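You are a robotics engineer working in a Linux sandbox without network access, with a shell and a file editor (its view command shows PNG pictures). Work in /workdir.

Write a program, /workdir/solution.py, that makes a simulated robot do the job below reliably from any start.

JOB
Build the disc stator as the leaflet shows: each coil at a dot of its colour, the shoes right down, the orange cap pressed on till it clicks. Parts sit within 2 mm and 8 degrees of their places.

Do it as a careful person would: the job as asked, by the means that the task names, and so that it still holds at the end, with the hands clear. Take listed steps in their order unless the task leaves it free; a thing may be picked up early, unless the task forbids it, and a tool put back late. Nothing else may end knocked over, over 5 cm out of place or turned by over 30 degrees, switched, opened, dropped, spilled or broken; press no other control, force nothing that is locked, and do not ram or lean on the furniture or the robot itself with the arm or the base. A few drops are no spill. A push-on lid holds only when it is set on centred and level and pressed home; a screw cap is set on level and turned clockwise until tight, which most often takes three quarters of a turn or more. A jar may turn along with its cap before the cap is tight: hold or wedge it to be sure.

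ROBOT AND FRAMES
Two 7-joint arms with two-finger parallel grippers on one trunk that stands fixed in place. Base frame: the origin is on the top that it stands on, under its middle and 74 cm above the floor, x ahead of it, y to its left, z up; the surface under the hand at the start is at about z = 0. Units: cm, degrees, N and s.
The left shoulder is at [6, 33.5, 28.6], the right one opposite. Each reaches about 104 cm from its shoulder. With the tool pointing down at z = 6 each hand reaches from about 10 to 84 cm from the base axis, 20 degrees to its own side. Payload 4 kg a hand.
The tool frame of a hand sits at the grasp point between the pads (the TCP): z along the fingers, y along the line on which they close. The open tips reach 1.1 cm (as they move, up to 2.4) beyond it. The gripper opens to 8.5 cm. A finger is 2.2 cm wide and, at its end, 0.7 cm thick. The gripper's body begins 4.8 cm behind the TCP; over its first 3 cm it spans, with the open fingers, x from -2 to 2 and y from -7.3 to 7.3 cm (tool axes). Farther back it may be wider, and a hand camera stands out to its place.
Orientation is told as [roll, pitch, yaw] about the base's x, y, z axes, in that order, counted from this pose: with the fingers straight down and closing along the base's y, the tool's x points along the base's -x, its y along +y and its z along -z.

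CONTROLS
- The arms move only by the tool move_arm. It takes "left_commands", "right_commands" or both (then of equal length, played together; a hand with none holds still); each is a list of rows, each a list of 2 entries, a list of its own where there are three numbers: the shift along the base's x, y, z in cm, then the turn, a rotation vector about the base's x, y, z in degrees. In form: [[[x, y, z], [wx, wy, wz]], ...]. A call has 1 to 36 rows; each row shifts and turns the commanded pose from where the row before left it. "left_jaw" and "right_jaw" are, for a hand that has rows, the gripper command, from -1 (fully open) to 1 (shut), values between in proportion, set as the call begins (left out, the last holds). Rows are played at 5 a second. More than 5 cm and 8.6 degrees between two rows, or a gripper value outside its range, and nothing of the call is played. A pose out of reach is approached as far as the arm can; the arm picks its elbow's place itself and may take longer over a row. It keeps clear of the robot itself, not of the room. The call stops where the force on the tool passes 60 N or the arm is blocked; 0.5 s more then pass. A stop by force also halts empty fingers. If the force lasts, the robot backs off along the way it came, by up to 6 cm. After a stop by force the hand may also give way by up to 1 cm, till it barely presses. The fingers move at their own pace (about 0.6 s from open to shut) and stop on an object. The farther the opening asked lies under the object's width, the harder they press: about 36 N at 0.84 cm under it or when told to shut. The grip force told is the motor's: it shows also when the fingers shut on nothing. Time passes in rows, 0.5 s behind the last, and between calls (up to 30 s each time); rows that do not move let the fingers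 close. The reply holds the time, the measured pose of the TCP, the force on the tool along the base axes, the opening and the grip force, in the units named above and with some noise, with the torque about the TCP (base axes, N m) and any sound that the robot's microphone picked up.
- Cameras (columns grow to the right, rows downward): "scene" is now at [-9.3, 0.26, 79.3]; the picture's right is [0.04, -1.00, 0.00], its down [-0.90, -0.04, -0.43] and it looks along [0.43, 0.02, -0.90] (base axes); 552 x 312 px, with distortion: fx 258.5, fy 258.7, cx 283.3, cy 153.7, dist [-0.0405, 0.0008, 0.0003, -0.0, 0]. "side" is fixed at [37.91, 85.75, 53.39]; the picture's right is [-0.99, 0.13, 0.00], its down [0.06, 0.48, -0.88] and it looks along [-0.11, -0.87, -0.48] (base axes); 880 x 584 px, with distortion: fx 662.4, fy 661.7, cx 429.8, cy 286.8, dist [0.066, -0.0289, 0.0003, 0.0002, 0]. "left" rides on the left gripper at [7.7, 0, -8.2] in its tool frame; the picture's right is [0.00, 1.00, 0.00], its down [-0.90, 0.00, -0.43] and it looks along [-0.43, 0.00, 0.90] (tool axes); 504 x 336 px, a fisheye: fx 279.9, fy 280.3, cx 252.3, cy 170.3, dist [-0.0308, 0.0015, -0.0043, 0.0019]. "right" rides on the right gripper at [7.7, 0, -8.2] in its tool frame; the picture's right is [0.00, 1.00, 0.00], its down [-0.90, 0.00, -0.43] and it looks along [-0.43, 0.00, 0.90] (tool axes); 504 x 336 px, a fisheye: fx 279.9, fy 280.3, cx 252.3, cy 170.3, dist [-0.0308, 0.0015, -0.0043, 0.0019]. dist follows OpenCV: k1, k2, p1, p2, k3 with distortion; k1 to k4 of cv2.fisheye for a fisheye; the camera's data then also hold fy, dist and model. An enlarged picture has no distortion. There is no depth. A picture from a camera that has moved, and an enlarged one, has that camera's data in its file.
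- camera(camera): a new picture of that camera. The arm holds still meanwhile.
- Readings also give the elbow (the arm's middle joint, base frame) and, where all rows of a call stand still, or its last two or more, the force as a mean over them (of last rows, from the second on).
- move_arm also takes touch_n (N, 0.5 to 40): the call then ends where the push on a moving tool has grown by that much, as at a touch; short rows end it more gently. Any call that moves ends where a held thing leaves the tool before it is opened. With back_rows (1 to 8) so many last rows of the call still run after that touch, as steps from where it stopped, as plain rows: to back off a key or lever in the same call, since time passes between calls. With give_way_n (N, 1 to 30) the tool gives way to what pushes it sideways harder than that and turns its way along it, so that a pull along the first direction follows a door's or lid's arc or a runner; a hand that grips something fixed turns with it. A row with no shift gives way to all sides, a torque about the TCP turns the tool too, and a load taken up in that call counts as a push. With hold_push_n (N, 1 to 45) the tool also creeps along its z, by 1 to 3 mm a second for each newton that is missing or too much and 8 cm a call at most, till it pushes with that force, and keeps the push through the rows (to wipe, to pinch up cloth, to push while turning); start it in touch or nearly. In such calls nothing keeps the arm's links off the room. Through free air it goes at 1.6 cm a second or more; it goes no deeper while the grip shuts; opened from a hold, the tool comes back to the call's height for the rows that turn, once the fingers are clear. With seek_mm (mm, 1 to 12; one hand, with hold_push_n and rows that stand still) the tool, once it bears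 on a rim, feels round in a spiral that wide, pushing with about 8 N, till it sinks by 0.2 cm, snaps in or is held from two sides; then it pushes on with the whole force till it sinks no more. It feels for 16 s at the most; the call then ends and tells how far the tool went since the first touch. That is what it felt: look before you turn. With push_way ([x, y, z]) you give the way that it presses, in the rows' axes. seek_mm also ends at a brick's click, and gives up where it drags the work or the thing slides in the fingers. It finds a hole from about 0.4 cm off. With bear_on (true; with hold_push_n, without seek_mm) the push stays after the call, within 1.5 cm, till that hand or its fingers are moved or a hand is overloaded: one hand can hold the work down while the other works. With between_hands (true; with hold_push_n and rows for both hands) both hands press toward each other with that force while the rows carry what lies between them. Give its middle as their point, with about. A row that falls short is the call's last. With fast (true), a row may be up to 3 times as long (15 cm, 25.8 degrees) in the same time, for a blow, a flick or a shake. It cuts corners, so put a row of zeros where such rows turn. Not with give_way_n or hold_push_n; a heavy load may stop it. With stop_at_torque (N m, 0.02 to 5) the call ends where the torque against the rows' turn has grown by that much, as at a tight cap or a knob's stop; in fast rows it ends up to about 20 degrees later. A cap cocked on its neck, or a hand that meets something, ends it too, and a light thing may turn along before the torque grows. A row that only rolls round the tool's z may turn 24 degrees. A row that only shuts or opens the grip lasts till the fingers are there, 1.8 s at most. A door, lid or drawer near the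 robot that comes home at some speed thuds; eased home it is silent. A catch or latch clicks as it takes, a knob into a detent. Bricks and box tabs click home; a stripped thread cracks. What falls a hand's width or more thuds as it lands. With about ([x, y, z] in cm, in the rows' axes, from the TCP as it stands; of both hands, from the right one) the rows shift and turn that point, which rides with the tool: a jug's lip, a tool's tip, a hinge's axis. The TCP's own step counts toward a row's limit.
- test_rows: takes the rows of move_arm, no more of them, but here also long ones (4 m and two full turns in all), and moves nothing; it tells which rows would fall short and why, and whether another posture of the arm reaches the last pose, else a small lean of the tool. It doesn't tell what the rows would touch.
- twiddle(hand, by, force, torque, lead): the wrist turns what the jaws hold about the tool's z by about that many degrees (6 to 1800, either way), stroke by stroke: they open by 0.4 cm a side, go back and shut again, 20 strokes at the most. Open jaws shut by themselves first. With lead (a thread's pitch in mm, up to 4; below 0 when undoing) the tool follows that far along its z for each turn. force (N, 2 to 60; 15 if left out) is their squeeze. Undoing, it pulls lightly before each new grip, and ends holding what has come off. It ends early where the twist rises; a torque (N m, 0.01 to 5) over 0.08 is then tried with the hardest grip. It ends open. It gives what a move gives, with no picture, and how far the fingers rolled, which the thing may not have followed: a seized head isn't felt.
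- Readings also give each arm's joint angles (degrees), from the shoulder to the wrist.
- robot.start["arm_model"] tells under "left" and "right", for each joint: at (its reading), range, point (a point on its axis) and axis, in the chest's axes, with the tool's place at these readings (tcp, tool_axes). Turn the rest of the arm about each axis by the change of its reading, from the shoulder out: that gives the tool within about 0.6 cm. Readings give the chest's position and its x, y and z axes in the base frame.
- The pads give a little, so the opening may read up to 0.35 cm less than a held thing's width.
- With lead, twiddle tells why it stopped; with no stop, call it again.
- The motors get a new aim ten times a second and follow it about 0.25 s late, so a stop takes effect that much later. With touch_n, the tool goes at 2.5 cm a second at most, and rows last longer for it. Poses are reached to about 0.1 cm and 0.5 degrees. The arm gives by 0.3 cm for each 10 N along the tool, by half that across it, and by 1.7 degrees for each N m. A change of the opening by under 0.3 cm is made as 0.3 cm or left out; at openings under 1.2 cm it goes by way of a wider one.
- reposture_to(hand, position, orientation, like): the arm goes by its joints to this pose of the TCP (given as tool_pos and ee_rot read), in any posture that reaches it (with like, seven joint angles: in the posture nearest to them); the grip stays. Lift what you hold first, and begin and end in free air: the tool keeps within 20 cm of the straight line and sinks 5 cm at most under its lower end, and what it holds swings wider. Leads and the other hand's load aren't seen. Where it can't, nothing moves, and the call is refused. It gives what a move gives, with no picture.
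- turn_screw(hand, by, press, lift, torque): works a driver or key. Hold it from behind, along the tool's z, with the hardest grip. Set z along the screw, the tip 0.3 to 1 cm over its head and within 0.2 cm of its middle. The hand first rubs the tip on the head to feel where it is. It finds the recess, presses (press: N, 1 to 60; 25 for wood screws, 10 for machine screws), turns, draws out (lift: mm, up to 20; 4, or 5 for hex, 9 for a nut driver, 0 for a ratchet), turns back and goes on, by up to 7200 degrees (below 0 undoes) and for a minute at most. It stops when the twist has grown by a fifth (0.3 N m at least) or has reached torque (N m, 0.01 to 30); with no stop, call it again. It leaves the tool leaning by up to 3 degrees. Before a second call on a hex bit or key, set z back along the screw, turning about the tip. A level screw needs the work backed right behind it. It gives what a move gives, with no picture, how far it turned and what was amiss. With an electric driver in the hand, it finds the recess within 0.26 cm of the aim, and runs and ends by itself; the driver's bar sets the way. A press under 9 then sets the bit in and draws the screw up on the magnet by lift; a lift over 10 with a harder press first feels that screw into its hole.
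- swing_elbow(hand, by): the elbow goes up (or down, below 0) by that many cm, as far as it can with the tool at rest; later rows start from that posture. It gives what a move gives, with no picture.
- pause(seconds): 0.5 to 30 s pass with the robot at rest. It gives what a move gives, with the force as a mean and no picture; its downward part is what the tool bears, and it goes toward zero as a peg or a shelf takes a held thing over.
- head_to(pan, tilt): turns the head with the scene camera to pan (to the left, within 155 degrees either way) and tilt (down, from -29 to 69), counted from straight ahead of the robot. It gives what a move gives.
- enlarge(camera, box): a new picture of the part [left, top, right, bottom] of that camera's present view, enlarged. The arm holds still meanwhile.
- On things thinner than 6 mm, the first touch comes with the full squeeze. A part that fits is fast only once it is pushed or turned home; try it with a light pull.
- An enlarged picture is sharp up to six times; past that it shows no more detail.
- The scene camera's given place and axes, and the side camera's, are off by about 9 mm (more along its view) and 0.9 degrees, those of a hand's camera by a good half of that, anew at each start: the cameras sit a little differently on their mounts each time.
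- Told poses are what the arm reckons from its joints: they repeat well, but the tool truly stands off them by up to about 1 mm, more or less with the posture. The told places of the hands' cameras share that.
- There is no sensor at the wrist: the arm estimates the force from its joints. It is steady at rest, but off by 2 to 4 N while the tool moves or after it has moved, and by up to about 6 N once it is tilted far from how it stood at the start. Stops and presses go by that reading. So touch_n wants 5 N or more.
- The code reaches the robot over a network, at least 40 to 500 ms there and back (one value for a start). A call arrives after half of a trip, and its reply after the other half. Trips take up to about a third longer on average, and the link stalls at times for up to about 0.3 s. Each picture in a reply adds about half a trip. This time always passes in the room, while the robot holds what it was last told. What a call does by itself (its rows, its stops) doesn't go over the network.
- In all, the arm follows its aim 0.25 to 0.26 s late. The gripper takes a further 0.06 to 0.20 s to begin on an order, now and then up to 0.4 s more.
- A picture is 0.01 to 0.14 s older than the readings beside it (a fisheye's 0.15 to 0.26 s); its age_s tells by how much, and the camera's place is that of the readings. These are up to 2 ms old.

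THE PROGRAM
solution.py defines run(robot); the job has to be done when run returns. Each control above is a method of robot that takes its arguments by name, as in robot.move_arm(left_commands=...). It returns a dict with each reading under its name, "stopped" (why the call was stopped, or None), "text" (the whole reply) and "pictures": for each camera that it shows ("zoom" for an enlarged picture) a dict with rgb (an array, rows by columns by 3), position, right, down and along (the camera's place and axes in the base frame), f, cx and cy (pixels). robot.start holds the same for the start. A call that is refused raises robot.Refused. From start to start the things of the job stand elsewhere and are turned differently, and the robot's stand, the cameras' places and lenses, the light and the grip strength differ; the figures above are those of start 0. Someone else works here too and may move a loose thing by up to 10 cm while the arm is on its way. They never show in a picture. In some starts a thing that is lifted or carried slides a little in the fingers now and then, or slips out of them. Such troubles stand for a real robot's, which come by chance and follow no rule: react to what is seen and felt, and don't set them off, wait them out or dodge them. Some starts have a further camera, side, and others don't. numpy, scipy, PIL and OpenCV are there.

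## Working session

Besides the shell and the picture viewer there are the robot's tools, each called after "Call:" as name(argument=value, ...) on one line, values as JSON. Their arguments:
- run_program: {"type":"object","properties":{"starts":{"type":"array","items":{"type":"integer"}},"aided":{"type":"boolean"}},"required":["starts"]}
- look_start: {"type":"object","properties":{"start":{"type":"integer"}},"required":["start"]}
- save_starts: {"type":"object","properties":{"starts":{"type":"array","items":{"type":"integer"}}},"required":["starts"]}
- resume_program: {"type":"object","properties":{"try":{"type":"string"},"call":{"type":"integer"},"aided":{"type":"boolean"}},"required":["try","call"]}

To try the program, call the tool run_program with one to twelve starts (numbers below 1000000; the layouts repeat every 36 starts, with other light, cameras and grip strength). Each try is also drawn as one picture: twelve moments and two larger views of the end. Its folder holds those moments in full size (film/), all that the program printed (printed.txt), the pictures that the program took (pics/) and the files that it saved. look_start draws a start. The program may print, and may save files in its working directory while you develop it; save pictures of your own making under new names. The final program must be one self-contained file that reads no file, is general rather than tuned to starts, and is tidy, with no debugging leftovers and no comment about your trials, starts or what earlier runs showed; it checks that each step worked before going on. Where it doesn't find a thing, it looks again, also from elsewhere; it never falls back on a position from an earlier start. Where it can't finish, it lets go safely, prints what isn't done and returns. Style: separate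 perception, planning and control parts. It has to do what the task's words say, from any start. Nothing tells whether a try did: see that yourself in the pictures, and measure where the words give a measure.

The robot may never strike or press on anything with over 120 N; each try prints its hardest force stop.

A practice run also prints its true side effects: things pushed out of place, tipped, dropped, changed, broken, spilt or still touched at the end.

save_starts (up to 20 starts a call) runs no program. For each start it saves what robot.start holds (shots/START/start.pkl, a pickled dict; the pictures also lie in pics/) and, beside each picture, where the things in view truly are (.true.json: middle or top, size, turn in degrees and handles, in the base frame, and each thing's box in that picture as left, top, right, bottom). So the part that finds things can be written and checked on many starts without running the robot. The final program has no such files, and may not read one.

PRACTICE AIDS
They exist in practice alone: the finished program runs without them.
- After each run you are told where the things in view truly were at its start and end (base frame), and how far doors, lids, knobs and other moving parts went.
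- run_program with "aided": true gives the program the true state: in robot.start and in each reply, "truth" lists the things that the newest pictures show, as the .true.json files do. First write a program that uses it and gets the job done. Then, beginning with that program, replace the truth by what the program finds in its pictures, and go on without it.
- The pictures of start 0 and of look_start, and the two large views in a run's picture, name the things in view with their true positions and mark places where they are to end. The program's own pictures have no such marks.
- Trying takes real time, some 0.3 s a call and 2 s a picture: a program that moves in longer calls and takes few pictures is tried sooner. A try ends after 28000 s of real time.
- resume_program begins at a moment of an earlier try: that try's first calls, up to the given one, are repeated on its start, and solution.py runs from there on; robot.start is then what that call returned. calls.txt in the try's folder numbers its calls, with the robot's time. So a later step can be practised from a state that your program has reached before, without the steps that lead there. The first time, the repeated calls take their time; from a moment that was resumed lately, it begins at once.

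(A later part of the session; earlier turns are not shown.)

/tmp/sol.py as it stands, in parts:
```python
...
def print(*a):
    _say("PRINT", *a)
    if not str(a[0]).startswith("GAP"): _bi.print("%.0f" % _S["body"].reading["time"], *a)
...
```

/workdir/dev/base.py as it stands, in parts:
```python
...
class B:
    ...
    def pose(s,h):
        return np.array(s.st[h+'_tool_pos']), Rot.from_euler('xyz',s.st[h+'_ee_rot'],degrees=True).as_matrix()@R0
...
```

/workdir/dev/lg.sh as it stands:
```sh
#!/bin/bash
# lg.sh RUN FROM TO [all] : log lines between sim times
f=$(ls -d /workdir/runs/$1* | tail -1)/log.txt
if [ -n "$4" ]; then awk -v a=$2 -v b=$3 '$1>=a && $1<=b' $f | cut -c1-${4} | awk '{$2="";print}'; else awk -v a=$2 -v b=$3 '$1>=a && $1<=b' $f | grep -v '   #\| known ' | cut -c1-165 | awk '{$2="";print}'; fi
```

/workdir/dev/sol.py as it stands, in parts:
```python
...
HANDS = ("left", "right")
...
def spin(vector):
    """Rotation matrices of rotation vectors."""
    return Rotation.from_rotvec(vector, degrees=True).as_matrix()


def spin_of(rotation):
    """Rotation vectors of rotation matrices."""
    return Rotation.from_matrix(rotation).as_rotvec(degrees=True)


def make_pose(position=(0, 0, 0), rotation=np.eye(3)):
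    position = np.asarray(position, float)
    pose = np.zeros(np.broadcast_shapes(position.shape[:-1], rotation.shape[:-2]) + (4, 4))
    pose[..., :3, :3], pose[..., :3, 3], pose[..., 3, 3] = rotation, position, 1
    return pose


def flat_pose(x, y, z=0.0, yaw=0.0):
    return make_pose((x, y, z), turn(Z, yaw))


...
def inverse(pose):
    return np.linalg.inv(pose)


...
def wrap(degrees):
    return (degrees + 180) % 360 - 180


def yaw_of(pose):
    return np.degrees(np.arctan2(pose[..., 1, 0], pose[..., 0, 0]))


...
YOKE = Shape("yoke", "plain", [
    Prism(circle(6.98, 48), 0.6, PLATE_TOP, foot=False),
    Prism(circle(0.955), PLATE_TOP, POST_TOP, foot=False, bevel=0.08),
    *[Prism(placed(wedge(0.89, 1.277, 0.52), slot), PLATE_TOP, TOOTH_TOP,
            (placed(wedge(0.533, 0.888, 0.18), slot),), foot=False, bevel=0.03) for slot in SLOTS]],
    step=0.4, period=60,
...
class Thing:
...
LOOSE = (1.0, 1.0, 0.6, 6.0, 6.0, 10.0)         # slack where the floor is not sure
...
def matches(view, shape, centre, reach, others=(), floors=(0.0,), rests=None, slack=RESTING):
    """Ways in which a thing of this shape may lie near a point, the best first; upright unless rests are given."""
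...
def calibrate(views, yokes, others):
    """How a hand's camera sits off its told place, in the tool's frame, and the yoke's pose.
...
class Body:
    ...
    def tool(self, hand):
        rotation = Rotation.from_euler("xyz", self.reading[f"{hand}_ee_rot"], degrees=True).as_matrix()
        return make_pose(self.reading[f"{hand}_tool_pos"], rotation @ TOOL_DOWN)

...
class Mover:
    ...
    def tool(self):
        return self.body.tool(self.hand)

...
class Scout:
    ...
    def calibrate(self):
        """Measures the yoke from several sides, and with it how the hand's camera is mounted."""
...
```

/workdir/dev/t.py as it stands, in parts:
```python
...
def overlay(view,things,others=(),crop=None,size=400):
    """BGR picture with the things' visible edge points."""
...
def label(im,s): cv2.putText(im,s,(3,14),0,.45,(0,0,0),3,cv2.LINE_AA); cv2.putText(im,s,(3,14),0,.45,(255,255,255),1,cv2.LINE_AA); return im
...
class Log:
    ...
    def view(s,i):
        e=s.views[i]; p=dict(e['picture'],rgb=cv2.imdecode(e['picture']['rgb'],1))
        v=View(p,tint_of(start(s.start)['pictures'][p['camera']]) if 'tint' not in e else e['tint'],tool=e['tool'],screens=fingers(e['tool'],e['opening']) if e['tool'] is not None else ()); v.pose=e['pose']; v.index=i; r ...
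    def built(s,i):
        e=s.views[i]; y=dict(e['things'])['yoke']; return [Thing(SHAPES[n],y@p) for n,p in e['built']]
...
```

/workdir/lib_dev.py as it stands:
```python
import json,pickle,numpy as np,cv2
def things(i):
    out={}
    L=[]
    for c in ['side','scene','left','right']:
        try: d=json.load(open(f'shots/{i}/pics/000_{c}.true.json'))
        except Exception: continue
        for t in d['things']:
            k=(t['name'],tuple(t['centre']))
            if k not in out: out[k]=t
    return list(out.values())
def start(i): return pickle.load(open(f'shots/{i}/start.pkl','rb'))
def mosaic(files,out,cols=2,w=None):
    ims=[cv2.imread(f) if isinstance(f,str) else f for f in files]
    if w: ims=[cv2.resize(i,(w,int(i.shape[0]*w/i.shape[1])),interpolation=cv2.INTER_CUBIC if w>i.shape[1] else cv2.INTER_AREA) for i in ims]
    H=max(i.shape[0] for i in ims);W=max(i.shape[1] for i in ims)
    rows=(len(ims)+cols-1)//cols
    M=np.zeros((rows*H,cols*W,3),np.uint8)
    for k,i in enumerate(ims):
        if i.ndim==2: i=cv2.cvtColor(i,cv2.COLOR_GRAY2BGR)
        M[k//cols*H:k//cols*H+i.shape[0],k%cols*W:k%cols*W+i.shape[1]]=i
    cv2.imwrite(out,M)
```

```bash
cd /workdir && dev/lg.sh 014_start2 0 330 | head -70
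```

```text
22.8  HANDLE insulatin [33.09, 35.87, 0.0] yaw 47.1 tilt 0.0 s 0.80 after call 17
22.8  plan ('right', 'seat', [22.2, 19.0, 1.4], 'lean 7', 'w 2.98 cost 7')
90.2  calibrated [-0.39, -0.51, 0.37] [-0.01, 0.4, -0.14] [24.18, 17.02, 0.0] yaw 30.22 miss 0.58
90.2  dots ('blue', 'red', 'yellow', 'blue', 'red', 'yellow')
95.4  inspected 19 insulatin [34.94, 33.56, 0.0] yaw 47.2 tilt 0.0 s 0.98 [(0.98, 0)]
95.4  plan ('right', 'seat', [24.2, 17.0, 1.4], 'lean 7', 'w 2.98 cost 7')
97.5  confirmed insulatin [34.91, 33.59, 0.0] yaw 47.2 tilt 0.0 s 0.97
106.0  refit 24 insulatin [24.17, 16.98, 6.96] yaw 30.2 tilt 0.4 s 0.95 slid [-0.05, -0.01, -0.16] [-0.2, 0.1, -0.0]
106.0  fit measure_yoke [24] yoke [24.17, 17.08, 0.11] yaw 30.4 tilt 0.0 s 0.48 moved [-0.01, 0.05, 0.11] [-0.0, 0.0, 0.2]
107.5  refit 27 insulatin [24.17, 17.03, 5.94] yaw 30.7 tilt 0.4 s 0.94 slid [-0.0, -0.03, -0.01] [-0.1, 0.0, 0.1]
107.5  fit measure_yoke [27] yoke [24.14, 17.08, 0.13] yaw 30.4 tilt 0.0 s 0.60 moved [-0.03, 0.0, 0.02] [-0.0, 0.0, 0.0]
113.8  PRINT GAP insulating disc 0.05 entry 3.9
116.2  fit measure_yoke [30] yoke [24.17, 17.08, 0.05] yaw 30.3 tilt 0.1 s 0.90 moved [0.03, 0.0, -0.08] [0.0, -0.1, -0.2]
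116.2  PRINT GAP seated 0.92 [0.02 0.05 0.07] [-0. 0.1 0.2]
116.2  HANDLE blue coil [37.66, 1.17, 0.0] yaw 80.8 tilt 0.0 s 0.83 after call 40
116.2  plan ('right', 'seat', [27.8, 19.2, 1.8], 'lean 0', 'w 3.24 cost 1')
119.7  inspected 36 blue coil [37.67, 1.61, 0.0] yaw 79.4 tilt 0.0 s 0.90 [(0.9, 0)]
119.7  plan ('right', 'seat', [27.8, 19.2, 1.8], 'lean 0', 'w 3.24 cost 1')
125.8  confirmed blue coil [37.75, 1.48, 0.0] yaw 79.6 tilt 0.0 s 0.73
134.3  refit 41 blue coil [27.8, 19.03, 5.42] yaw 29.8 tilt 1.1 s 0.81 slid [-0.14, -0.05, 0.0] [0.1, -0.8, 0.1]
134.3  fit measure_yoke [41] yoke [24.2, 17.02, 0.11] yaw 30.2 tilt 0.1 s 0.87 moved [0.03, -0.06, 0.05] [0.1, -0.0, -0.0]
135.8  refit 44 blue coil [27.82, 19.27, 4.62] yaw 30.8 tilt 0.7 s 0.83 slid [0.08, -0.03, -0.06] [0.1, 0.7, -0.4]
135.8  fit measure_yoke [44] yoke [24.21, 17.02, 0.07] yaw 30.3 tilt 0.1 s 0.86 moved [0.0, -0.01, -0.04] [0.1, -0.1, 0.0]
141.6  PRINT GAP blue coil -0.08 entry 2.2
144.5  fit measure_yoke [47] yoke [24.11, 17.04, 0.07] yaw 30.3 tilt 0.1 s 0.87 moved [-0.1, 0.01, 0.0] [0.1, -0.1, 0.0]
144.5  PRINT GAP seated 0.93 [0.02 0.03 0.06] [ 0.1 -0.5 -0.1]
144.5  HANDLE red coil [36.41, -13.56, 0.0] yaw -142.0 tilt 0.0 s 0.85 after call 55
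144.5  plan ('right', 'seat', [24.1, 12.8, 1.8], 'lean 0', 'w 3.24 cost 6')
148.1  inspected 53 red coil [36.42, -13.11, 0.0] yaw -140.1 tilt 0.0 s 0.92 [(0.92, 0)]
148.1  plan ('right', 'seat', [24.1, 12.8, 1.8], 'lean 0', 'w 3.24 cost 5')
150.4  confirmed red coil [36.42, -13.07, 0.0] yaw -140.2 tilt 0.0 s 0.92
159.2  refit 58 red coil [24.09, 12.73, 5.55] yaw -90.1 tilt 1.0 s 0.82 slid [0.04, -0.12, -0.07] [0.2, 0.9, 1.0]
159.2  fit measure_yoke [58] yoke [24.08, 16.99, 0.14] yaw 30.2 tilt 0.1 s 0.87 moved [-0.03, -0.05, 0.07] [0.0, 0.0, -0.1]
160.8  refit 61 red coil [24.02, 12.73, 4.69] yaw -89.5 tilt 0.4 s 0.90 slid [0.06, -0.03, -0.1] [-0.5, -0.3, -0.2]
160.8  fit measure_yoke [61] yoke [24.1, 17.01, 0.15] yaw 30.1 tilt 0.1 s 0.87 moved [0.02, 0.01, 0.0] [0.1, 0.0, -0.1]
166.6  PRINT GAP red coil -0.05 entry 2.2
169.6  fit measure_yoke [64] yoke [24.08, 17.09, 0.11] yaw 30.3 tilt 0.1 s 0.87 moved [-0.02, 0.08, -0.03] [0.1, 0.1, 0.2]
169.6  PRINT GAP seated 0.95 [-0. 0.01 0.03] [-0.1 0.2 0.6]
169.6  HANDLE yellow co [19.4, -0.45, 0.0] yaw -62.4 tilt 0.0 s 0.85 after call 70
169.6  plan ('right', 'seat', [27.7, 15.0, 1.8], 'lean 0', 'w 3.24 cost 7')
176.0  inspected 70 yellow co [19.46, 0.16, 0.0] yaw -64.0 tilt 0.0 s 0.95 [(0.95, 0)]
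176.0  plan ('right', 'seat', [27.7, 15.0, 1.8], 'lean 0', 'w 3.24 cost 6')
178.5  PRINT Trying again: the yellow coil does not lie as it seemed to.
178.5  HANDLE yellow co [26.32, -12.97, 0.0] yaw 42.9 tilt 0.0 s 0.84 after call 74
178.5  plan ('left', 'seat', [27.7, 15.0, 1.8], 'lean 0', 'w 3.24 cost 24')
203.5  calibrated [0.43, -0.22, 0.09] [-0.2, -1.89, -0.44] [24.16, 17.01, 0.0] yaw 30.80 miss 1.40
208.8  inspected 83 yellow co [26.52, -12.49, 0.0] yaw 43.1 tilt 0.0 s 0.92 [(0.92, 0)]
208.8  plan ('left', 'seat', [27.7, 15.0, 1.8], 'lean 0', 'w 3.24 cost 24')
211.2  confirmed yellow co [26.48, -12.58, 0.0] yaw 42.5 tilt 0.0 s 0.87
220.3  refit 88 yellow co [27.74, 15.02, 5.7] yaw -28.8 tilt 3.4 s 0.78 slid [0.06, 0.02, -0.21] [-0.0, -3.2, -1.0]
220.3  fit measure_yoke [88] yoke [23.94, 16.98, 0.29] yaw 30.7 tilt 0.1 s 0.33 moved [-0.13, -0.11, 0.18] [0.0, 0.1, 0.5]
221.8  refit 91 yellow co [27.59, 14.89, 4.9] yaw -28.8 tilt 0.5 s 0.84 slid [0.09, -0.0, -0.19] [0.0, -0.5, -0.4]
221.8  fit measure_yoke [91] yoke [23.92, 16.66, 0.44] yaw 31.2 tilt 0.1 s 0.72 moved [-0.02, -0.33, 0.15] [0.0, -0.1, 0.4]
226.3  PRINT GAP yellow coil 0.87 entry 2.2
232.8  PRINT GAP after seek -0.13
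235.2  fit measure_yoke [94] yoke [23.95, 16.69, 0.56] yaw 31.4 tilt 0.2 s 0.76 moved [0.02, 0.02, 0.11] [0.1, -0.1, 0.2]
235.2  PRINT GAP seated 0.95 [-0. -0.07 0.07] [ 2.4 -0.1 -0.1]
235.2  HANDLE yellow co [19.46, 0.16, 0.0] yaw -64.0 tilt 0.0 s 0.95 after call 99
235.2  plan ('right', 'seat', [20.3, 18.7, 2.3], 'lean 0', 'w 3.24 cost 14')
253.5  PRINT Trying again: the yellow coil is not where it was.
256.9  scan [19.0, 0.0, 1.0] ['yellow co [13.8, -4.92, 0.0] yaw -66.4 tilt 0.0 s 0.92'] tray [22.02, 45.21, 0.0] yaw 0.8 tilt 0.0 s 0.57
256.9  HANDLE yellow co [13.8, -4.92, 0.0] yaw -66.4 tilt 0.0 s 0.92 after call 105
256.9  plan ('right', 'seat', [20.3, 18.7, 2.3], 'lean 0', 'w 3.24 cost 32')
260.2  inspected 103 yellow co [13.77, -4.86, 0.0] yaw -65.5 tilt 0.0 s 0.95 [(0.95, 1)]
260.2  plan ('right', 'seat', [20.3, 18.7, 2.3], 'lean 0', 'w 3.24 cost 32')
263.0  confirmed yellow co [13.78, -4.81, 0.0] yaw -65.6 tilt 0.0 s 0.93
274.1  refit 109 yellow co [20.17, 18.6, 6.06] yaw 151.4 tilt 0.1 s 0.87 slid [-0.13, -0.03, -0.15] [0.0, 0.3, 0.4]
274.1  fit measure_yoke [109] yoke [23.9, 16.7, 0.56] yaw 31.1 tilt 0.0 s 0.15 moved [-0.04, 0.02, 0.0] [-0.0, -0.0, -0.3]
275.6  refit 112 yellow co [20.31, 18.66, 5.01] yaw 150.7 tilt 0.2 s 0.88 slid [0.06, 0.01, -0.02] [-0.1, -0.2, 0.4]
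275.6  fit measure_yoke [112] yoke [23.93, 16.67, 0.52] yaw 30.7 tilt 0.0 s 0.16 moved [-0.02, -0.02, -0.04] [0.0, -0.0, -0.7]
```

```bash
cd /workdir && cat > /tmp/c2.py <<'E'
import sys; sys.path.insert(0,'/workdir/dev')
from t import *
ims=[]
for run in ['014_start2','014_start4','014_start17']:
    L=Log(run)
    idx=[i for i,e in L.views.items() if 'calibrate' in e['by']]
    for i in idx:
        v=L.view(i); v.pose=v.told; e=L.views[i]
        y=Thing(YOKE,dict(e['things'])['yoke']); built=L.built(i)
        out=[]
        t0=time.time()
        for fl in (-1.2,-0.6,0,0.6,1.2):
            m=matches(v,YOKE,y.middle,3,built,floors=(fl,),slack=LOOSE)
            out.append(m[0] if m else None)
        print(run,i,e['picture']['camera'],len(built),[(round(float(m.score),2),round(float(m.pose[2,3]),2)) for m in out if m],round(time.time()-t0,1))
        b=max(filter(None,out),key=lambda m:m.score)
        ims.append(label(overlay(v,[b],built,size=330),f"{run} {i} {b.score:.2f}"))
mosaic(ims,'/tmp/m.png',4,330)
E
python3 /tmp/c2.py
```

```text
014_start2 11 right 0 [(0.45, -0.92), (0.86, 0.41), (0.86, 0.41), (0.86, 0.41), (0.86, 0.41)] 0.9
014_start2 13 right 0 [(0.31, -1.38), (0.45, -0.42), (0.86, 0.53), (0.86, 0.53), (0.86, 0.54)] 0.9
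014_start2 15 right 0 [(0.4, -1.19), (0.56, -0.25), (0.88, 0.49), (0.88, 0.49), (0.88, 0.49)] 0.9
014_start2 17 right 0 [(0.29, -1.69), (0.38, -0.8), (0.88, 0.49), (0.88, 0.49), (0.88, 0.49)] 1.0
014_start2 75 left 3 [(0.53, -1.07), (0.59, -0.61), (0.88, 0.63), (0.88, 0.64), (0.88, 0.64)] 1.3
014_start2 77 left 3 [(0.36, -1.48), (0.49, -0.87), (0.5, -0.89), (0.85, 0.7), (0.85, 0.7)] 1.4
014_start2 79 left 3 [(0.59, -2.32), (0.59, -2.32), (0.52, -0.13), (0.86, 0.73), (0.86, 0.73)] 1.3
014_start2 81 left 3 [(0.48, -1.43), (0.53, -0.52), (0.56, -1.46), (0.88, 0.68), (0.88, 0.68)] 1.3
014_start4 14 right 0 [(0.92, -0.88), (0.91, -0.88), (0.91, -0.88), (0.91, -0.88), (0.91, -0.88)] 1.0
014_start4 16 right 0 [(0.9, -0.84), (0.9, -0.84), (0.9, -0.84), (0.9, -0.84), (0.34, 0.62)] 1.0
014_start4 18 right 0 [(0.92, -0.93), (0.92, -0.93), (0.92, -0.94), (0.92, -0.93), (0.92, -0.93)] 1.0
014_start4 20 right 0 [(0.89, -0.84), (0.89, -0.84), (0.89, -0.84), (0.89, -0.84), (0.34, 0.73)] 1.0
014_start4 313 left 10 [(0.44, -1.74), (0.72, -0.29), (0.72, -0.29), (0.72, -0.29), (0.72, -0.28)] 1.9
014_start4 315 left 10 [(0.69, -0.36), (0.63, -0.35), (0.63, -0.35), (0.63, -0.35), (0.63, -0.35)] 1.9
014_start4 317 left 10 [(0.72, -0.31), (0.72, -0.31), (0.71, -0.3), (0.72, -0.3), (0.71, -0.29)] 1.8
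014_start4 319 left 10 [(0.27, -1.26), (0.52, -0.27), (0.52, -0.27), (0.52, -0.27), (0.52, -0.17)] 1.9
014_start17 11 right 0 [(0.88, -1.0), (0.88, -1.0), (0.88, -1.0), (0.88, -1.0), (0.88, -0.99)] 1.0
014_start17 13 right 0 [(0.82, -1.02), (0.82, -1.02), (0.82, -1.02), (0.82, -1.02), (0.27, 0.19)] 1.0
014_start17 15 right 0 [(0.87, -1.01), (0.87, -1.01), (0.87, -1.0), (0.87, -1.0), (0.87, -1.0)] 1.0
014_start17 17 right 0 [(0.83, -0.96), (0.83, -0.96), (0.83, -0.96), (0.83, -0.96), (0.26, 0.27)] 1.0
014_start17 163 left 7 [(0.68, -1.63), (0.89, -0.48), (0.88, -0.47), (0.88, -0.47), (0.88, -0.47)] 1.8
014_start17 165 left 7 [(0.46, -1.29), (0.91, -0.44), (0.91, -0.44), (0.91, -0.44), (0.91, -0.44)] 1.7
014_start17 167 left 7 [(0.41, -1.94), (0.88, -0.41), (0.88, -0.41), (0.88, -0.41), (0.88, -0.41)] 1.7
014_start17 169 left 7 [(0.42, -1.58), (0.55, -0.95), (0.88, -0.42), (0.88, -0.42), (0.88, -0.42)] 1.7
```

View /tmp/m.png

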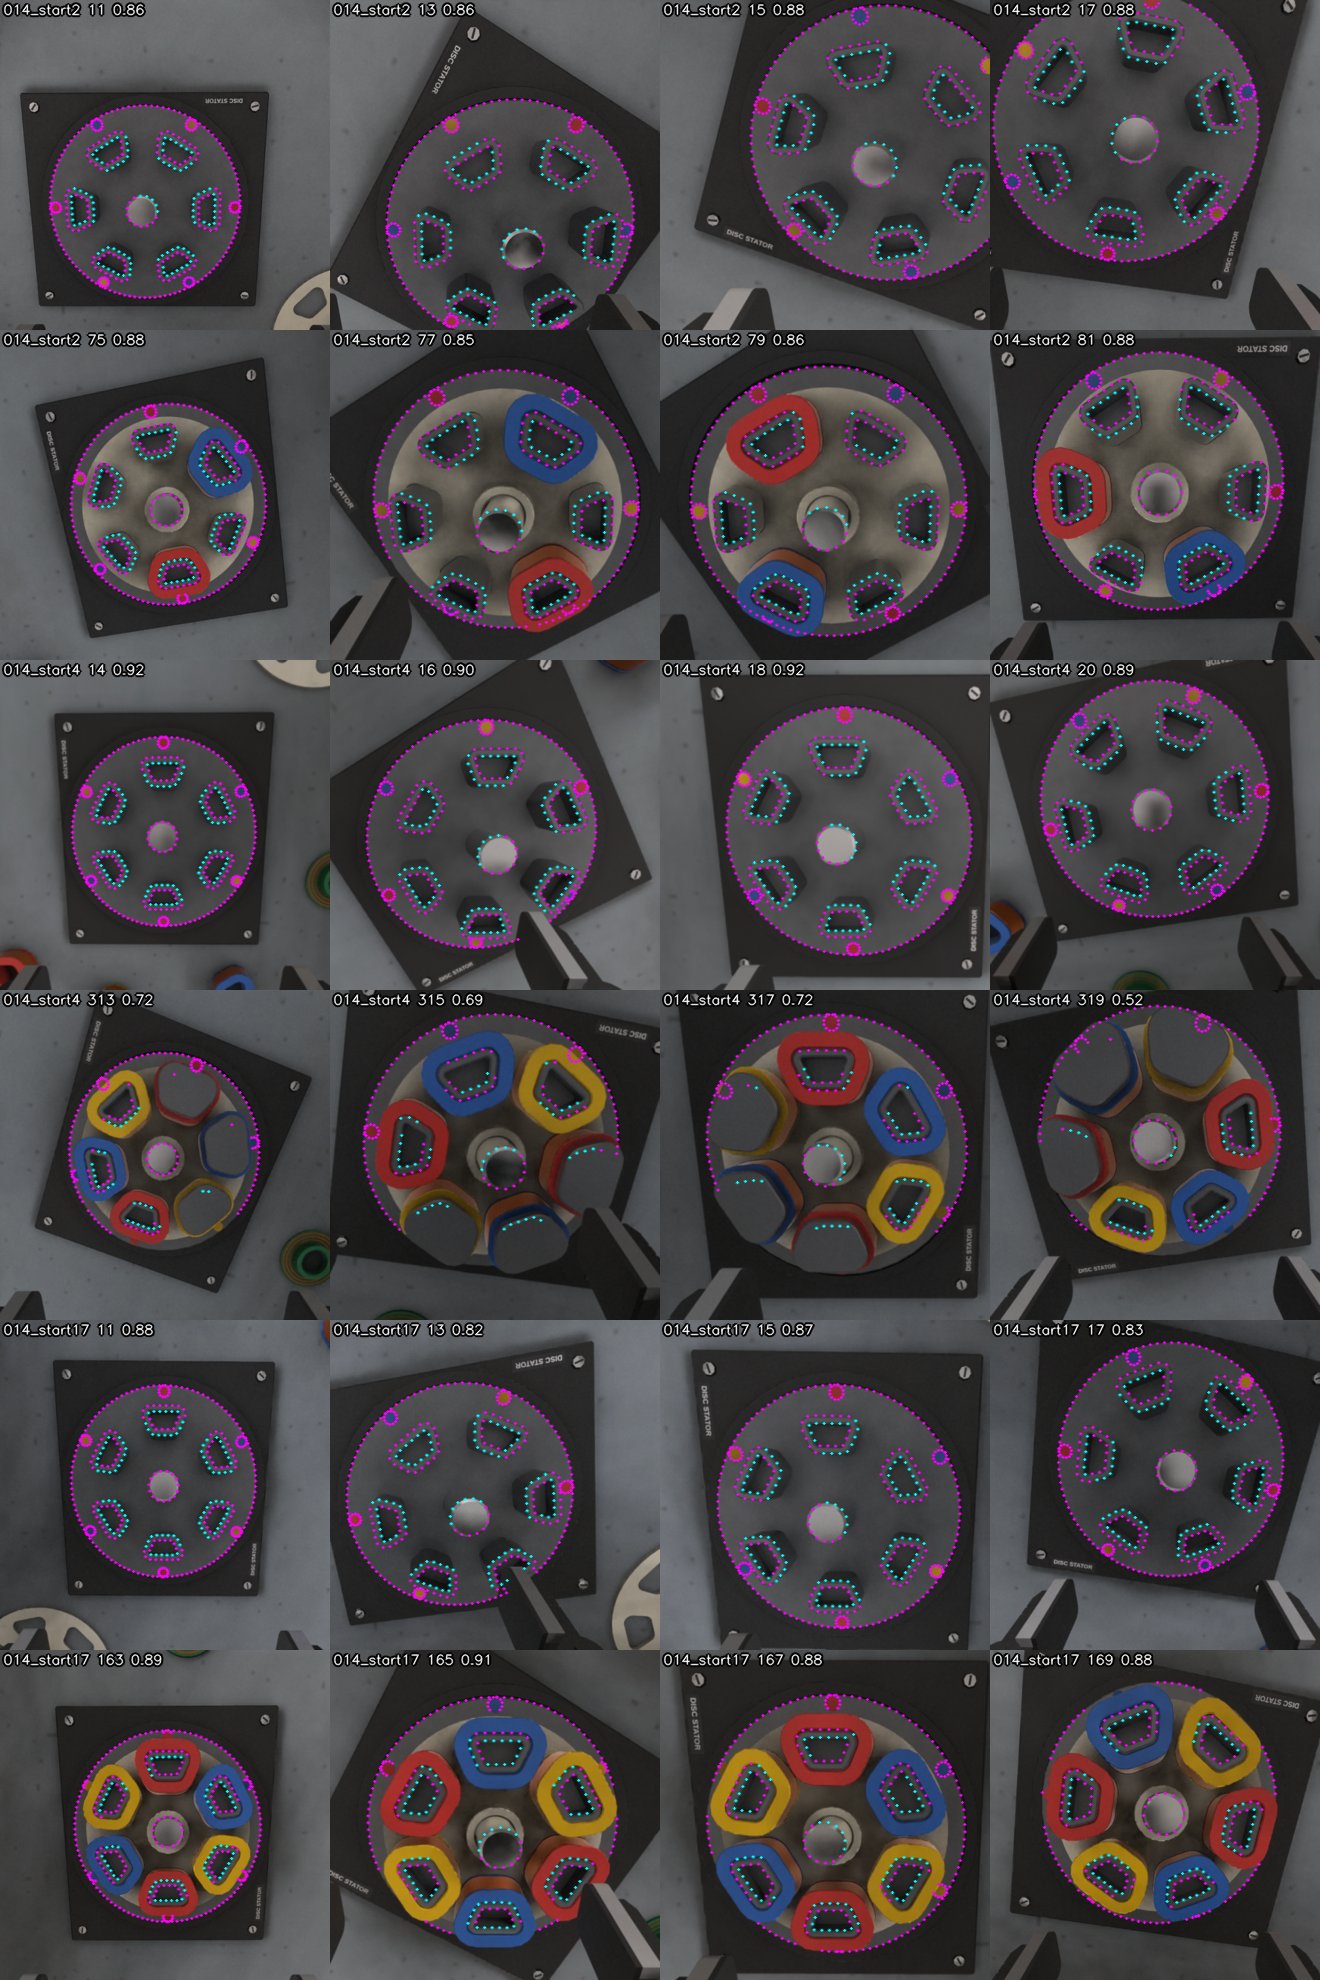

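```bash
cd /workdir && cat > /tmp/c3.py <<'E'
import sys; sys.path.insert(0,'/workdir/dev')
from t import *
def cal2(views,yokes,sp=0.07,st=0.5,sy=0.25):
    first=yokes[0].pose
    steps=[flat_pose(0,0,0,round(wrap(yaw_of(first)-yaw_of(y.pose))/60)*60) for y in yokes]
    def unpack(x): return make_pose(x[:3],spin(x[3:6])),flat_pose(x[6],x[7],0,x[8])
    def misses(x):
        mount,pose=unpack(x); rows=[x[:6]/0.45]
        for v,y,s in zip(views,yokes,steps):
            seen=v.tool@mount@inverse(v.tool)@y.pose@s
            off=inverse(pose@flat_pose(0,0,2.4))@seen@flat_pose(0,0,2.4)
            rows+=[off[:3,3]/sp,spin_of(off[:3,:3])/(st,st,sy)]
        return np.concatenate(rows)
    s=least_squares(misses,[0]*6+[*first[:2,3],yaw_of(first)])
    return *unpack(s.x),s.fun[6:].reshape(-1,6)*(sp,sp,sp,st,st,sy)
for run in ['009_start0','010_start0','011_start0','013_start1','013_start2','014_start2','014_start4','014_start12','014_start17']:
    L=Log(run)
    for hand in HANDS:
        idx=[i for i,e in L.views.items() if 'calibrate' in e['by'] and e['picture']['camera']==hand]
        if not idx: continue
        V=[];Yk=[]
        for i in idx:
            v=L.view(i); v.pose=v.told; e=L.views[i]
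            y=Thing(YOKE,dict(e['things'])['yoke']); built=L.built(i)
            m=matches(v,YOKE,y.middle,3,built,floors=(-1.2,-0.4,0.4,1.2),slack=(1,1,1,3,3,10))
            m=max(m,key=lambda m:m.score); V.append(v);Yk.append(m)
        m,p,miss=calibrate(V,Yk,built); print(run,hand,len(built),[round(float(y.score),2) for y in Yk]); print('   old',m[:3,3],spin_of(m[:3,:3]),p[:2,3],round(yaw_of(p),2),round(miss,2))
        m,p,r=cal2(V,Yk); print('   new',m[:3,3],spin_of(m[:3,:3]),p[:2,3],round(yaw_of(p),2),np.sqrt((r**2).mean(0)))
E
python3 /tmp/c3.py
```

```text
009_start0 left 0 [0.89, 0.88, 0.88, 0.89]
   old [ 0.25  0.02 -0.39] [-0.18 -0.23 -0.01] [29.13  1.97] 29.98 0.35
   new [ 0.17  0.06 -0.38] [-0.02  0.12  0.05] [29.13  1.97] 29.95 [0.03 0.02 0.01 0.08 0.38 0.04]
010_start0 left 3 [0.91, 0.89, 0.9, 0.89]
   old [ 0.19  0.08 -0.35] [ 0.04  0.03 -0.17] [29.18  1.97] 29.81 0.32
   new [ 0.2   0.07 -0.36] [ 0.02 -0.   -0.01] [29.19  1.97] 29.67 [0.01 0.01 0.01 0.18 0.18 0.06]
010_start0 right 0 [0.85, 0.84, 0.89, 0.86]
   old [ 0.7  -0.22 -0.03] [-0.18  0.27 -0.16] [29.19  2.13] 30.32 0.38
   new [ 0.67 -0.21 -0.02] [-0.11  0.35 -0.06] [29.18  2.12] 30.25 [0.01 0.03 0.01 0.26 0.17 0.02]
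011_start0 left 3 [0.91, 0.9, 0.89, 0.88]
   old [ 0.19  0.06 -0.36] [-0.01  0.07 -0.11] [29.2  1.9] 30.33 0.31
   new [ 0.2   0.06 -0.37] [ 0.    0.03 -0.01] [29.21  1.9 ] 30.24 [0.   0.   0.02 0.3  0.16 0.05]
011_start0 right 0 [0.85, 0.83, 0.89, 0.86]
   old [ 0.72 -0.21 -0.03] [-0.12  0.21  0.14] [29.18  2.13] 30.05 0.39
   new [ 0.68 -0.21 -0.01] [-0.11  0.34  0.01] [29.18  2.13] 30.16 [0.01 0.03 0.01 0.29 0.19 0.03]
013_start1 left 4 [0.86, 0.88, 0.93, 0.89]
   old [ 0.99  0.15 -0.27] [ 0.16 -0.11 -0.35] [24.2  17.16] 29.64 0.41
   new [ 0.9   0.09 -0.29] [-0.11  0.29 -0.09] [24.22 17.15] 29.38 [0.05 0.01 0.03 0.17 0.33 0.22]
013_start1 right 0 [0.85, 0.89, 0.9, 0.87]
   old [-0.48 -0.08  0.35] [-0.15 -0.28 -0.16] [24.25 16.95] 29.76 0.47
   new [-0.42 -0.08  0.34] [-0.16 -0.5  -0.03] [24.26 16.95] 29.62 [0.03 0.02 0.03 0.45 0.62 0.07]
013_start2 right 0 [0.86, 0.86, 0.88, 0.88]
   old [-0.46 -0.49  0.44] [-0.    0.62 -0.06] [24.18 17.02] 30.19 0.43
   new [-0.41 -0.48  0.43] [0.03 0.35 0.03] [24.18 17.02] 30.11 [0.02 0.02 0.03 0.28 0.18 0.12]
014_start2 left 3 [0.88, 0.85, 0.86, 0.88]
   old [-0.31 -0.33  0.66] [-0.52  0.47  0.37] [24.22 17.02] 30.0 0.32
   new [-0.29 -0.27  0.66] [-0.26  0.4   0.04] [24.21 17.02] 30.39 [0.01 0.02 0.02 0.12 0.13 0.04]
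014_start2 right 0 [0.87, 0.86, 0.88, 0.88]
   old [-0.43 -0.48  0.43] [0.12 0.41 0.13] [24.19 17.01] 30.03 0.37
   new [-0.4  -0.49  0.42] [0.07 0.3  0.02] [24.19 17.01] 30.12 [0.01 0.01 0.04 0.31 0.2  0.09]
014_start4 left 10 [0.72, 0.68, 0.71, 0.52]
   old [-0.54 -0.11 -0.52] [-0.52 -1.09  0.72] [53.16 -5.68] 59.31 0.51
   new [-0.55 -0.05 -0.5 ] [-0.4  -0.93  0.01] [53.14 -5.7 ] 59.97 [0.02 0.01 0.   0.44 0.52 0.19]
014_start4 right 0 [0.92, 0.9, 0.92, 0.89]
   old [-0.17 -0.03 -0.94] [0.3  0.19 0.23] [52.96 -5.66] 0.09 0.43
   new [-0.14 -0.03 -0.91] [0.28 0.04 0.15] [52.97 -5.67] 0.18 [0.02 0.03 0.03 0.34 0.28 0.1 ]
014_start12 left 0 [0.88, 0.89, 0.88, 0.88]
   old [ 0.22 -0.69  0.26] [ 0.37 -0.31  0.  ] [29.21 22.02] 30.04 0.41
   new [ 0.16 -0.69  0.26] [ 0.38 -0.05  0.04] [29.22 22.02] 30.01 [0.03 0.02 0.02 0.21 0.24 0.05]
014_start12 right 1 [0.91, 0.89, 0.92, 0.9]
   old [-0.44 -0.07  0.07] [-0.37  0.73 -0.66] [29.17 21.94] 29.9 0.34
   new [-0.38 -0.06  0.07] [-0.26  0.44 -0.16] [29.17 21.94] 29.42 [0.03 0.02 0.02 0.14 0.06 0.08]
014_start17 left 7 [0.88, 0.91, 0.88, 0.89]
   old [ 0.12  0.01 -0.38] [ 0.31  0.59 -1.42] [46.96  5.88] 61.48 0.41
   new [ 0.15 -0.03 -0.39] [ 0.24  0.43 -0.08] [47.    5.92] 60.2 [0.02 0.03 0.03 0.26 0.24 0.07]
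014_start17 right 0 [0.88, 0.82, 0.87, 0.83]
   old [ 0.11  0.16 -1.04] [-0.06 -0.44 -0.72] [47.05  5.82] 60.14 0.33
   new [ 0.1   0.12 -1.03] [-0.15 -0.4  -0.27] [47.06  5.82] 59.66 [0.02 0.02 0.02 0.28 0.35 0.12]
```

```bash
cd /workdir && dev/lg.sh 014_start17 470 1000 | grep -v "measure_yoke\|refit\|GAP" | cut -c1-150 | head -120
```

```text
490.4  inspected 289 pole shoe [74.49, 10.57, 0.4] yaw -88.4 tilt 0.0 s 0.85 [(0.85, 0), (0.52, 179), (0.46, 44), (0.43, 53)]
490.4  plan ('left', 'SHIFT', [38.1, -9.2, 0.0], 'lean 7', 'w 2.64 cost 22')
495.2  confirmed pole shoe [74.45, 10.45, 0.4] yaw -87.5 tilt 0.0 s 0.74
500.8  PRINT Trying again: the pole shoe slipped out of the fingers.
503.2  scan [74.0, 10.0, 4.0] ['pole shoe [74.66, 4.45, 0.4] yaw -88.6 tilt 0.0 s 0.79', 'pole shoe [47.25, -9.1, 1.81] yaw -81.6 tilt 179.8 s 0.58', 
503.2  HANDLE pole shoe [74.66, 4.45, 0.4] yaw -88.6 tilt 0.0 s 0.79 after call 234
503.2  plan ('left', 'SHIFT', [38.1, -9.2, 0.0], 'lean 14', 'w 2.64 cost 29')
509.9  inspected 312 pole shoe [74.48, 4.56, 0.4] yaw -88.3 tilt 0.0 s 0.85 [(0.85, 0), (0.58, 179), (0.43, 50), (0.41, 43)]
509.9  plan ('left', 'SHIFT', [38.1, -9.2, 0.0], 'lean 7', 'w 2.64 cost 27')
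514.7  confirmed pole shoe [74.43, 4.41, 0.4] yaw -87.3 tilt 0.0 s 0.45
523.9  PRINT Trying again: the pole shoe slipped out of the fingers.
526.5  scan [74.0, 4.0, 4.0] ['pole shoe [47.25, -9.1, 1.81] yaw -81.6 tilt 179.8 s 0.58', 'pole shoe [74.32, 10.75, 0.4] yaw -86.8 tilt 0.0 s 0.87', 
526.5  HANDLE pole shoe [74.32, 10.75, 0.4] yaw -86.8 tilt 0.0 s 0.87 after call 244
526.5  plan ('left', 'SHIFT', [38.1, -9.2, 0.0], 'lean 7', 'w 2.64 cost 22')
533.5  inspected 343 pole shoe [74.47, 10.61, 0.4] yaw -88.5 tilt 0.0 s 0.85 [(0.85, 0), (0.49, 177), (0.46, 44), (0.41, 52)]
533.5  plan ('left', 'SHIFT', [38.1, -9.2, 0.0], 'lean 7', 'w 2.64 cost 22')
538.2  confirmed pole shoe [74.44, 10.47, 0.4] yaw -87.8 tilt 0.0 s 0.61
543.6  PRINT Trying again: the pole shoe slipped out of the fingers.
546.1  scan [74.0, 10.0, 4.0] ['pole shoe [47.25, -9.1, 1.81] yaw -81.6 tilt 179.8 s 0.58', 'pole shoe [74.64, 4.54, 0.4] yaw -88.4 tilt 0.0 s 0.86', 
546.1  HANDLE pole shoe [74.64, 4.54, 0.4] yaw -88.4 tilt 0.0 s 0.86 after call 254
546.1  plan ('left', 'SHIFT', [38.1, -9.2, 0.0], 'lean 7', 'w 2.64 cost 28')
553.5  inspected 366 pole shoe [74.42, 4.62, 0.4] yaw -88.0 tilt 0.0 s 0.85 [(0.85, 0), (0.58, 179), (0.43, 45), (0.42, 54)]
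553.5  plan ('left', 'SHIFT', [38.1, -9.2, 0.0], 'lean 7', 'w 2.64 cost 26')
558.6  confirmed pole shoe [74.43, 4.5, 0.4] yaw -87.0 tilt 0.0 s 0.57
569.5  PRINT Trying again: the pole shoe slipped out of the fingers.
572.1  scan [74.0, 4.0, 4.0] ['pole shoe [47.25, -9.1, 1.81] yaw -81.6 tilt 179.8 s 0.58', 'pole shoe [74.25, 10.67, 0.4] yaw -94.5 tilt 0.0 s 0.86', 
572.1  HANDLE pole shoe [74.25, 10.67, 0.4] yaw -94.5 tilt 0.0 s 0.86 after call 265
572.1  plan ('left', 'SHIFT', [38.1, -9.2, 0.0], 'lean 7', 'w 3.71 cost 32')
580.9  inspected 397 pole shoe [74.41, 10.49, 0.4] yaw -91.9 tilt 0.0 s 0.79 [(0.79, 0), (0.55, 179), (0.42, 47), (0.41, 54)]
580.9  plan ('left', 'SHIFT', [38.1, -9.2, 0.0], 'lean 7', 'w 3.71 cost 33')
586.7  confirmed pole shoe [74.59, 10.44, 0.4] yaw -90.9 tilt 0.0 s 0.56
606.1  HANDLE pole shoe [38.05, -9.18, 0.0] yaw -120.0 tilt 0.0 s 1.00 after call 277
606.1  plan ('left', 'seat', [45.0, 2.2, 2.8], 'lean 0', 'w 2.64 cost 0')
609.5  inspected 420 pole shoe [38.03, -8.85, 0.0] yaw -119.8 tilt 0.0 s 0.58 [(0.58, 0), (0.44, 178), (0.35, 50), (0.34, 51)]
609.5  plan ('left', 'seat', [45.0, 2.2, 2.8], 'lean 0', 'w 2.64 cost 0')
612.1  confirmed pole shoe [37.99, -9.0, 0.0] yaw -120.0 tilt 0.0 s 0.55
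629.8  HANDLE pole shoe [80.82, 21.13, 0.39] yaw 141.3 tilt 51.0 s 0.56 after call 293
629.8  plan ('left', 'SHIFT', [32.1, 17.8, 0.0], 'lean 14', 'w 3.80 cost 47')
633.5  inspected 444 pole shoe [81.12, 20.87, 0.38] yaw 138.0 tilt 51.1 s 0.56 [(0.56, 51), (0.38, 178), (0.36, 0), (0.31, 55)]
633.5  plan ('left', 'SHIFT', [32.1, 17.8, 0.0], 'lean 14', 'w 3.80 cost 47')
636.7  confirmed pole shoe [80.98, 20.82, 0.42] yaw 144.8 tilt 50.5 s 0.46
657.5  HANDLE pole shoe [32.05, 17.82, 0.0] yaw 80.0 tilt 0.0 s 1.00 after call 305
657.5  plan ('left', 'seat', [44.7, 9.5, 2.8], 'lean 0', 'w 2.64 cost 16')
662.7  inspected 467 pole shoe [32.1, 17.75, 0.0] yaw 76.3 tilt 0.0 s 0.81 [(0.81, 0), (0.37, 53), (0.34, 52), (0.31, 179)]
662.7  plan ('left', 'seat', [44.7, 9.5, 2.8], 'lean 0', 'w 2.64 cost 16')
667.0  confirmed pole shoe [32.02, 17.74, 0.0] yaw 77.2 tilt 0.0 s 0.79
682.8  HANDLE pole shoe [75.85, 6.18, 0.76] yaw -122.8 tilt 48.6 s 0.60 after call 320
682.8  plan ('right', 'SHIFT', [32.3, 17.7, 0.1], 'lean 21', 'w 3.80 cost 228')
695.0  inspected 488 pole shoe [75.69, 5.91, 0.78] yaw -125.9 tilt 50.3 s 0.57 [(0.57, 50), (0.48, 50), (0.42, 52), (0.36, 177)]
695.0  plan ('right', 'SHIFT', [32.2, 17.6, 0.1], 'lean 21', 'w 3.80 cost 229')
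699.2  confirmed pole shoe [75.59, 5.88, 0.77] yaw -123.2 tilt 49.9 s 0.68
715.7  HANDLE pole shoe [32.18, 17.62, 0.13] yaw -60.1 tilt 15.3 s 1.00 after call 333
715.7  plan ('right', 'SHIFT', [32.1, 17.8, 0.0], 'lean 0', 'w 3.80 cost 15')
718.8  inspected 502 pole shoe [32.44, 17.01, 0.37] yaw -60.9 tilt 50.6 s 0.60 [(0.6, 50), (0.33, 50), (0.32, 51), (0.32, 51)]
718.8  plan ('right', 'SHIFT', [32.1, 17.8, 0.0], 'lean 7', 'w 3.80 cost 28')
726.8  confirmed pole shoe [32.49, 16.96, 0.46] yaw -68.2 tilt 50.7 s 0.60
742.9  HANDLE pole shoe [32.05, 17.82, 0.0] yaw 20.0 tilt 0.0 s 1.00 after call 345
742.9  plan ('right', 'seat', [49.1, 9.6, 2.8], 'lean 0', 'w 2.64 cost 3')
746.2  inspected 514 pole shoe [32.13, 17.93, 0.0] yaw 24.9 tilt 0.0 s 0.79 [(0.79, 0), (0.37, 52), (0.35, 49), (0.32, 46)]
746.2  plan ('right', 'seat', [49.1, 9.6, 2.8], 'lean 0', 'w 2.64 cost 2')
748.9  confirmed pole shoe [32.05, 17.98, 0.0] yaw 24.9 tilt 0.0 s 0.77
765.8  HANDLE pole shoe [47.25, -9.1, 1.81] yaw -81.6 tilt 179.8 s 0.58 after call 360
765.8  plan ('right', 'SHIFT', [40.9, -8.3, 1.6], 'lean 49', 'w 3.32 cost 351')
771.8  inspected 538 pole shoe [47.31, -9.24, 1.82] yaw -81.3 tilt 179.1 s 0.60 [(0.6, 179), (0.6, 0), (0.42, 52), (0.38, 53)]
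771.8  plan ('right', 'SHIFT', [40.9, -8.3, 1.6], 'lean 49', 'w 3.32 cost 354')
777.0  PRINT Trying again: the pole shoe does not lie as it seemed to.
777.0  HANDLE pole shoe [47.31, -9.24, 1.82] yaw -81.3 tilt 179.1 s 0.60 after call 364
777.0  plan ('right', 'SHIFT', [40.9, -8.3, 1.6], 'lean 49', 'w 3.32 cost 354')
799.4  inspected 558 pole shoe [47.3, -9.26, 1.81] yaw -81.4 tilt 179.7 s 0.57 [(0.57, 179), (0.59, 0), (0.39, 53), (0.38, 53)]
799.4  plan ('right', 'SHIFT', [40.9, -8.3, 1.6], 'lean 49', 'w 3.32 cost 352')
804.5  PRINT Trying again: the pole shoe does not lie as it seemed to.
804.5  HANDLE pole shoe [47.3, -9.26, 1.81] yaw -81.4 tilt 179.7 s 0.57 after call 368
804.5  plan ('right', 'SHIFT', [40.9, -8.3, 1.6], 'lean 49', 'w 3.32 cost 352')
826.0  inspected 578 pole shoe [47.26, -9.23, 1.82] yaw -81.3 tilt 179.4 s 0.59 [(0.59, 179), (0.53, 0), (0.37, 54), (0.37, 53)]
826.0  plan ('right', 'SHIFT', [40.9, -8.3, 1.6], 'lean 49', 'w 3.32 cost 352')
831.5  PRINT Trying again: the pole shoe does not lie as it seemed to.
831.5  HANDLE pole shoe [47.26, -9.23, 1.82] yaw -81.3 tilt 179.4 s 0.59 after call 372
831.5  plan ('right', 'SHIFT', [40.9, -8.3, 1.6], 'lean 49', 'w 3.32 cost 352')
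852.3  inspected 598 pole shoe [47.27, -9.2, 1.82] yaw -81.3 tilt 179.4 s 0.60 [(0.6, 179), (0.58, 0), (0.4, 53), (0.37, 53)]
852.3  plan ('right', 'SHIFT', [40.9, -8.3, 1.6], 'lean 49', 'w 3.32 cost 352')
857.8  PRINT Trying again: the pole shoe does not lie as it seemed to.
857.8  HANDLE pole shoe [47.27, -9.2, 1.82] yaw -81.3 tilt 179.4 s 0.60 after call 376
857.8  plan ('right', 'SHIFT', [40.9, -8.3, 1.6], 'lean 49', 'w 3.32 cost 352')
879.8  inspected 618 pole shoe [47.25, -9.15, 1.81] yaw -81.0 tilt 179.6 s 0.58 [(0.58, 179), (0.55, 0), (0.41, 53), (0.37, 53)]
879.8  plan ('right', 'SHIFT', [40.9, -8.3, 1.6], 'lean 49', 'w 3.32 cost 350')
885.1  PRINT Trying again: the pole shoe does not lie as it seemed to.
885.1  HANDLE pole shoe [47.25, -9.15, 1.81] yaw -81.0 tilt 179.6 s 0.58 after call 380
885.1  plan ('right', 'SHIFT', [40.9, -8.3, 1.6], 'lean 49', 'w 3.32 cost 350')
905.7  inspected 638 pole shoe [47.36, -9.24, 1.81] yaw -81.7 tilt 179.6 s 0.58 [(0.58, 179), (0.58, 0), (0.38, 53), (0.37, 53)]
905.7  plan ('right', 'SHIFT', [40.9, -8.3, 1.6], 'lean 49', 'w 3.32 cost 351')
911.1  PRINT Trying again: the pole shoe does not lie as it seemed to.
911.1  HANDLE pole shoe [47.36, -9.24, 1.81] yaw -81.7 tilt 179.6 s 0.58 after call 384
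911.1  plan ('right', 'SHIFT', [40.9, -8.3, 1.6], 'lean 49', 'w 3.32 cost 351')
933.5  inspected 658 pole shoe [47.32, -9.17, 1.82] yaw -83.1 tilt 179.2 s 0.56 [(0.56, 179), (0.55, 0), (0.4, 52), (0.36, 53)]
933.5  plan ('right', 'SHIFT', [40.9, -8.3, 1.6], 'lean 49', 'w 3.32 cost 353')
938.8  PRINT Trying again: the pole shoe does not lie as it seemed to.
938.8  HANDLE pole shoe [47.32, -9.17, 1.82] yaw -83.1 tilt 179.2 s 0.56 after call 388
938.8  plan ('right', 'SHIFT', [40.9, -8.3, 1.6], 'lean 49', 'w 3.32 cost 353')
960.1  inspected 678 pole shoe [47.3, -9.18, 1.83] yaw -82.3 tilt 178.9 s 0.60 [(0.6, 178), (0.57, 0), (0.43, 53), (0.38, 53)]
960.1  plan ('left', 'SHIFT', [41.8, -8.8, 1.5], 'lean 49', 'w 2.64 cost 336')
977.5  inspected 680 pole shoe [47.31, -9.19, 1.84] yaw -79.9 tilt 178.9 s 0.59 [(0.59, 178), (0.63, 0), (0.41, 53), (0.37, 53)]
977.5  plan ('left', 'SHIFT', [41.8, -8.8, 1.5], 'lean 49', 'w 2.64 cost 336')
982.5  PRINT Trying again: the pole shoe does not lie as it seemed to.
982.5  HANDLE pole shoe [47.31, -9.19, 1.84] yaw -79.9 tilt 178.9 s 0.59 after call 396
982.5  plan ('left', 'SHIFT', [41.8, -8.8, 1.5], 'lean 49', 'w 2.64 cost 336')
```

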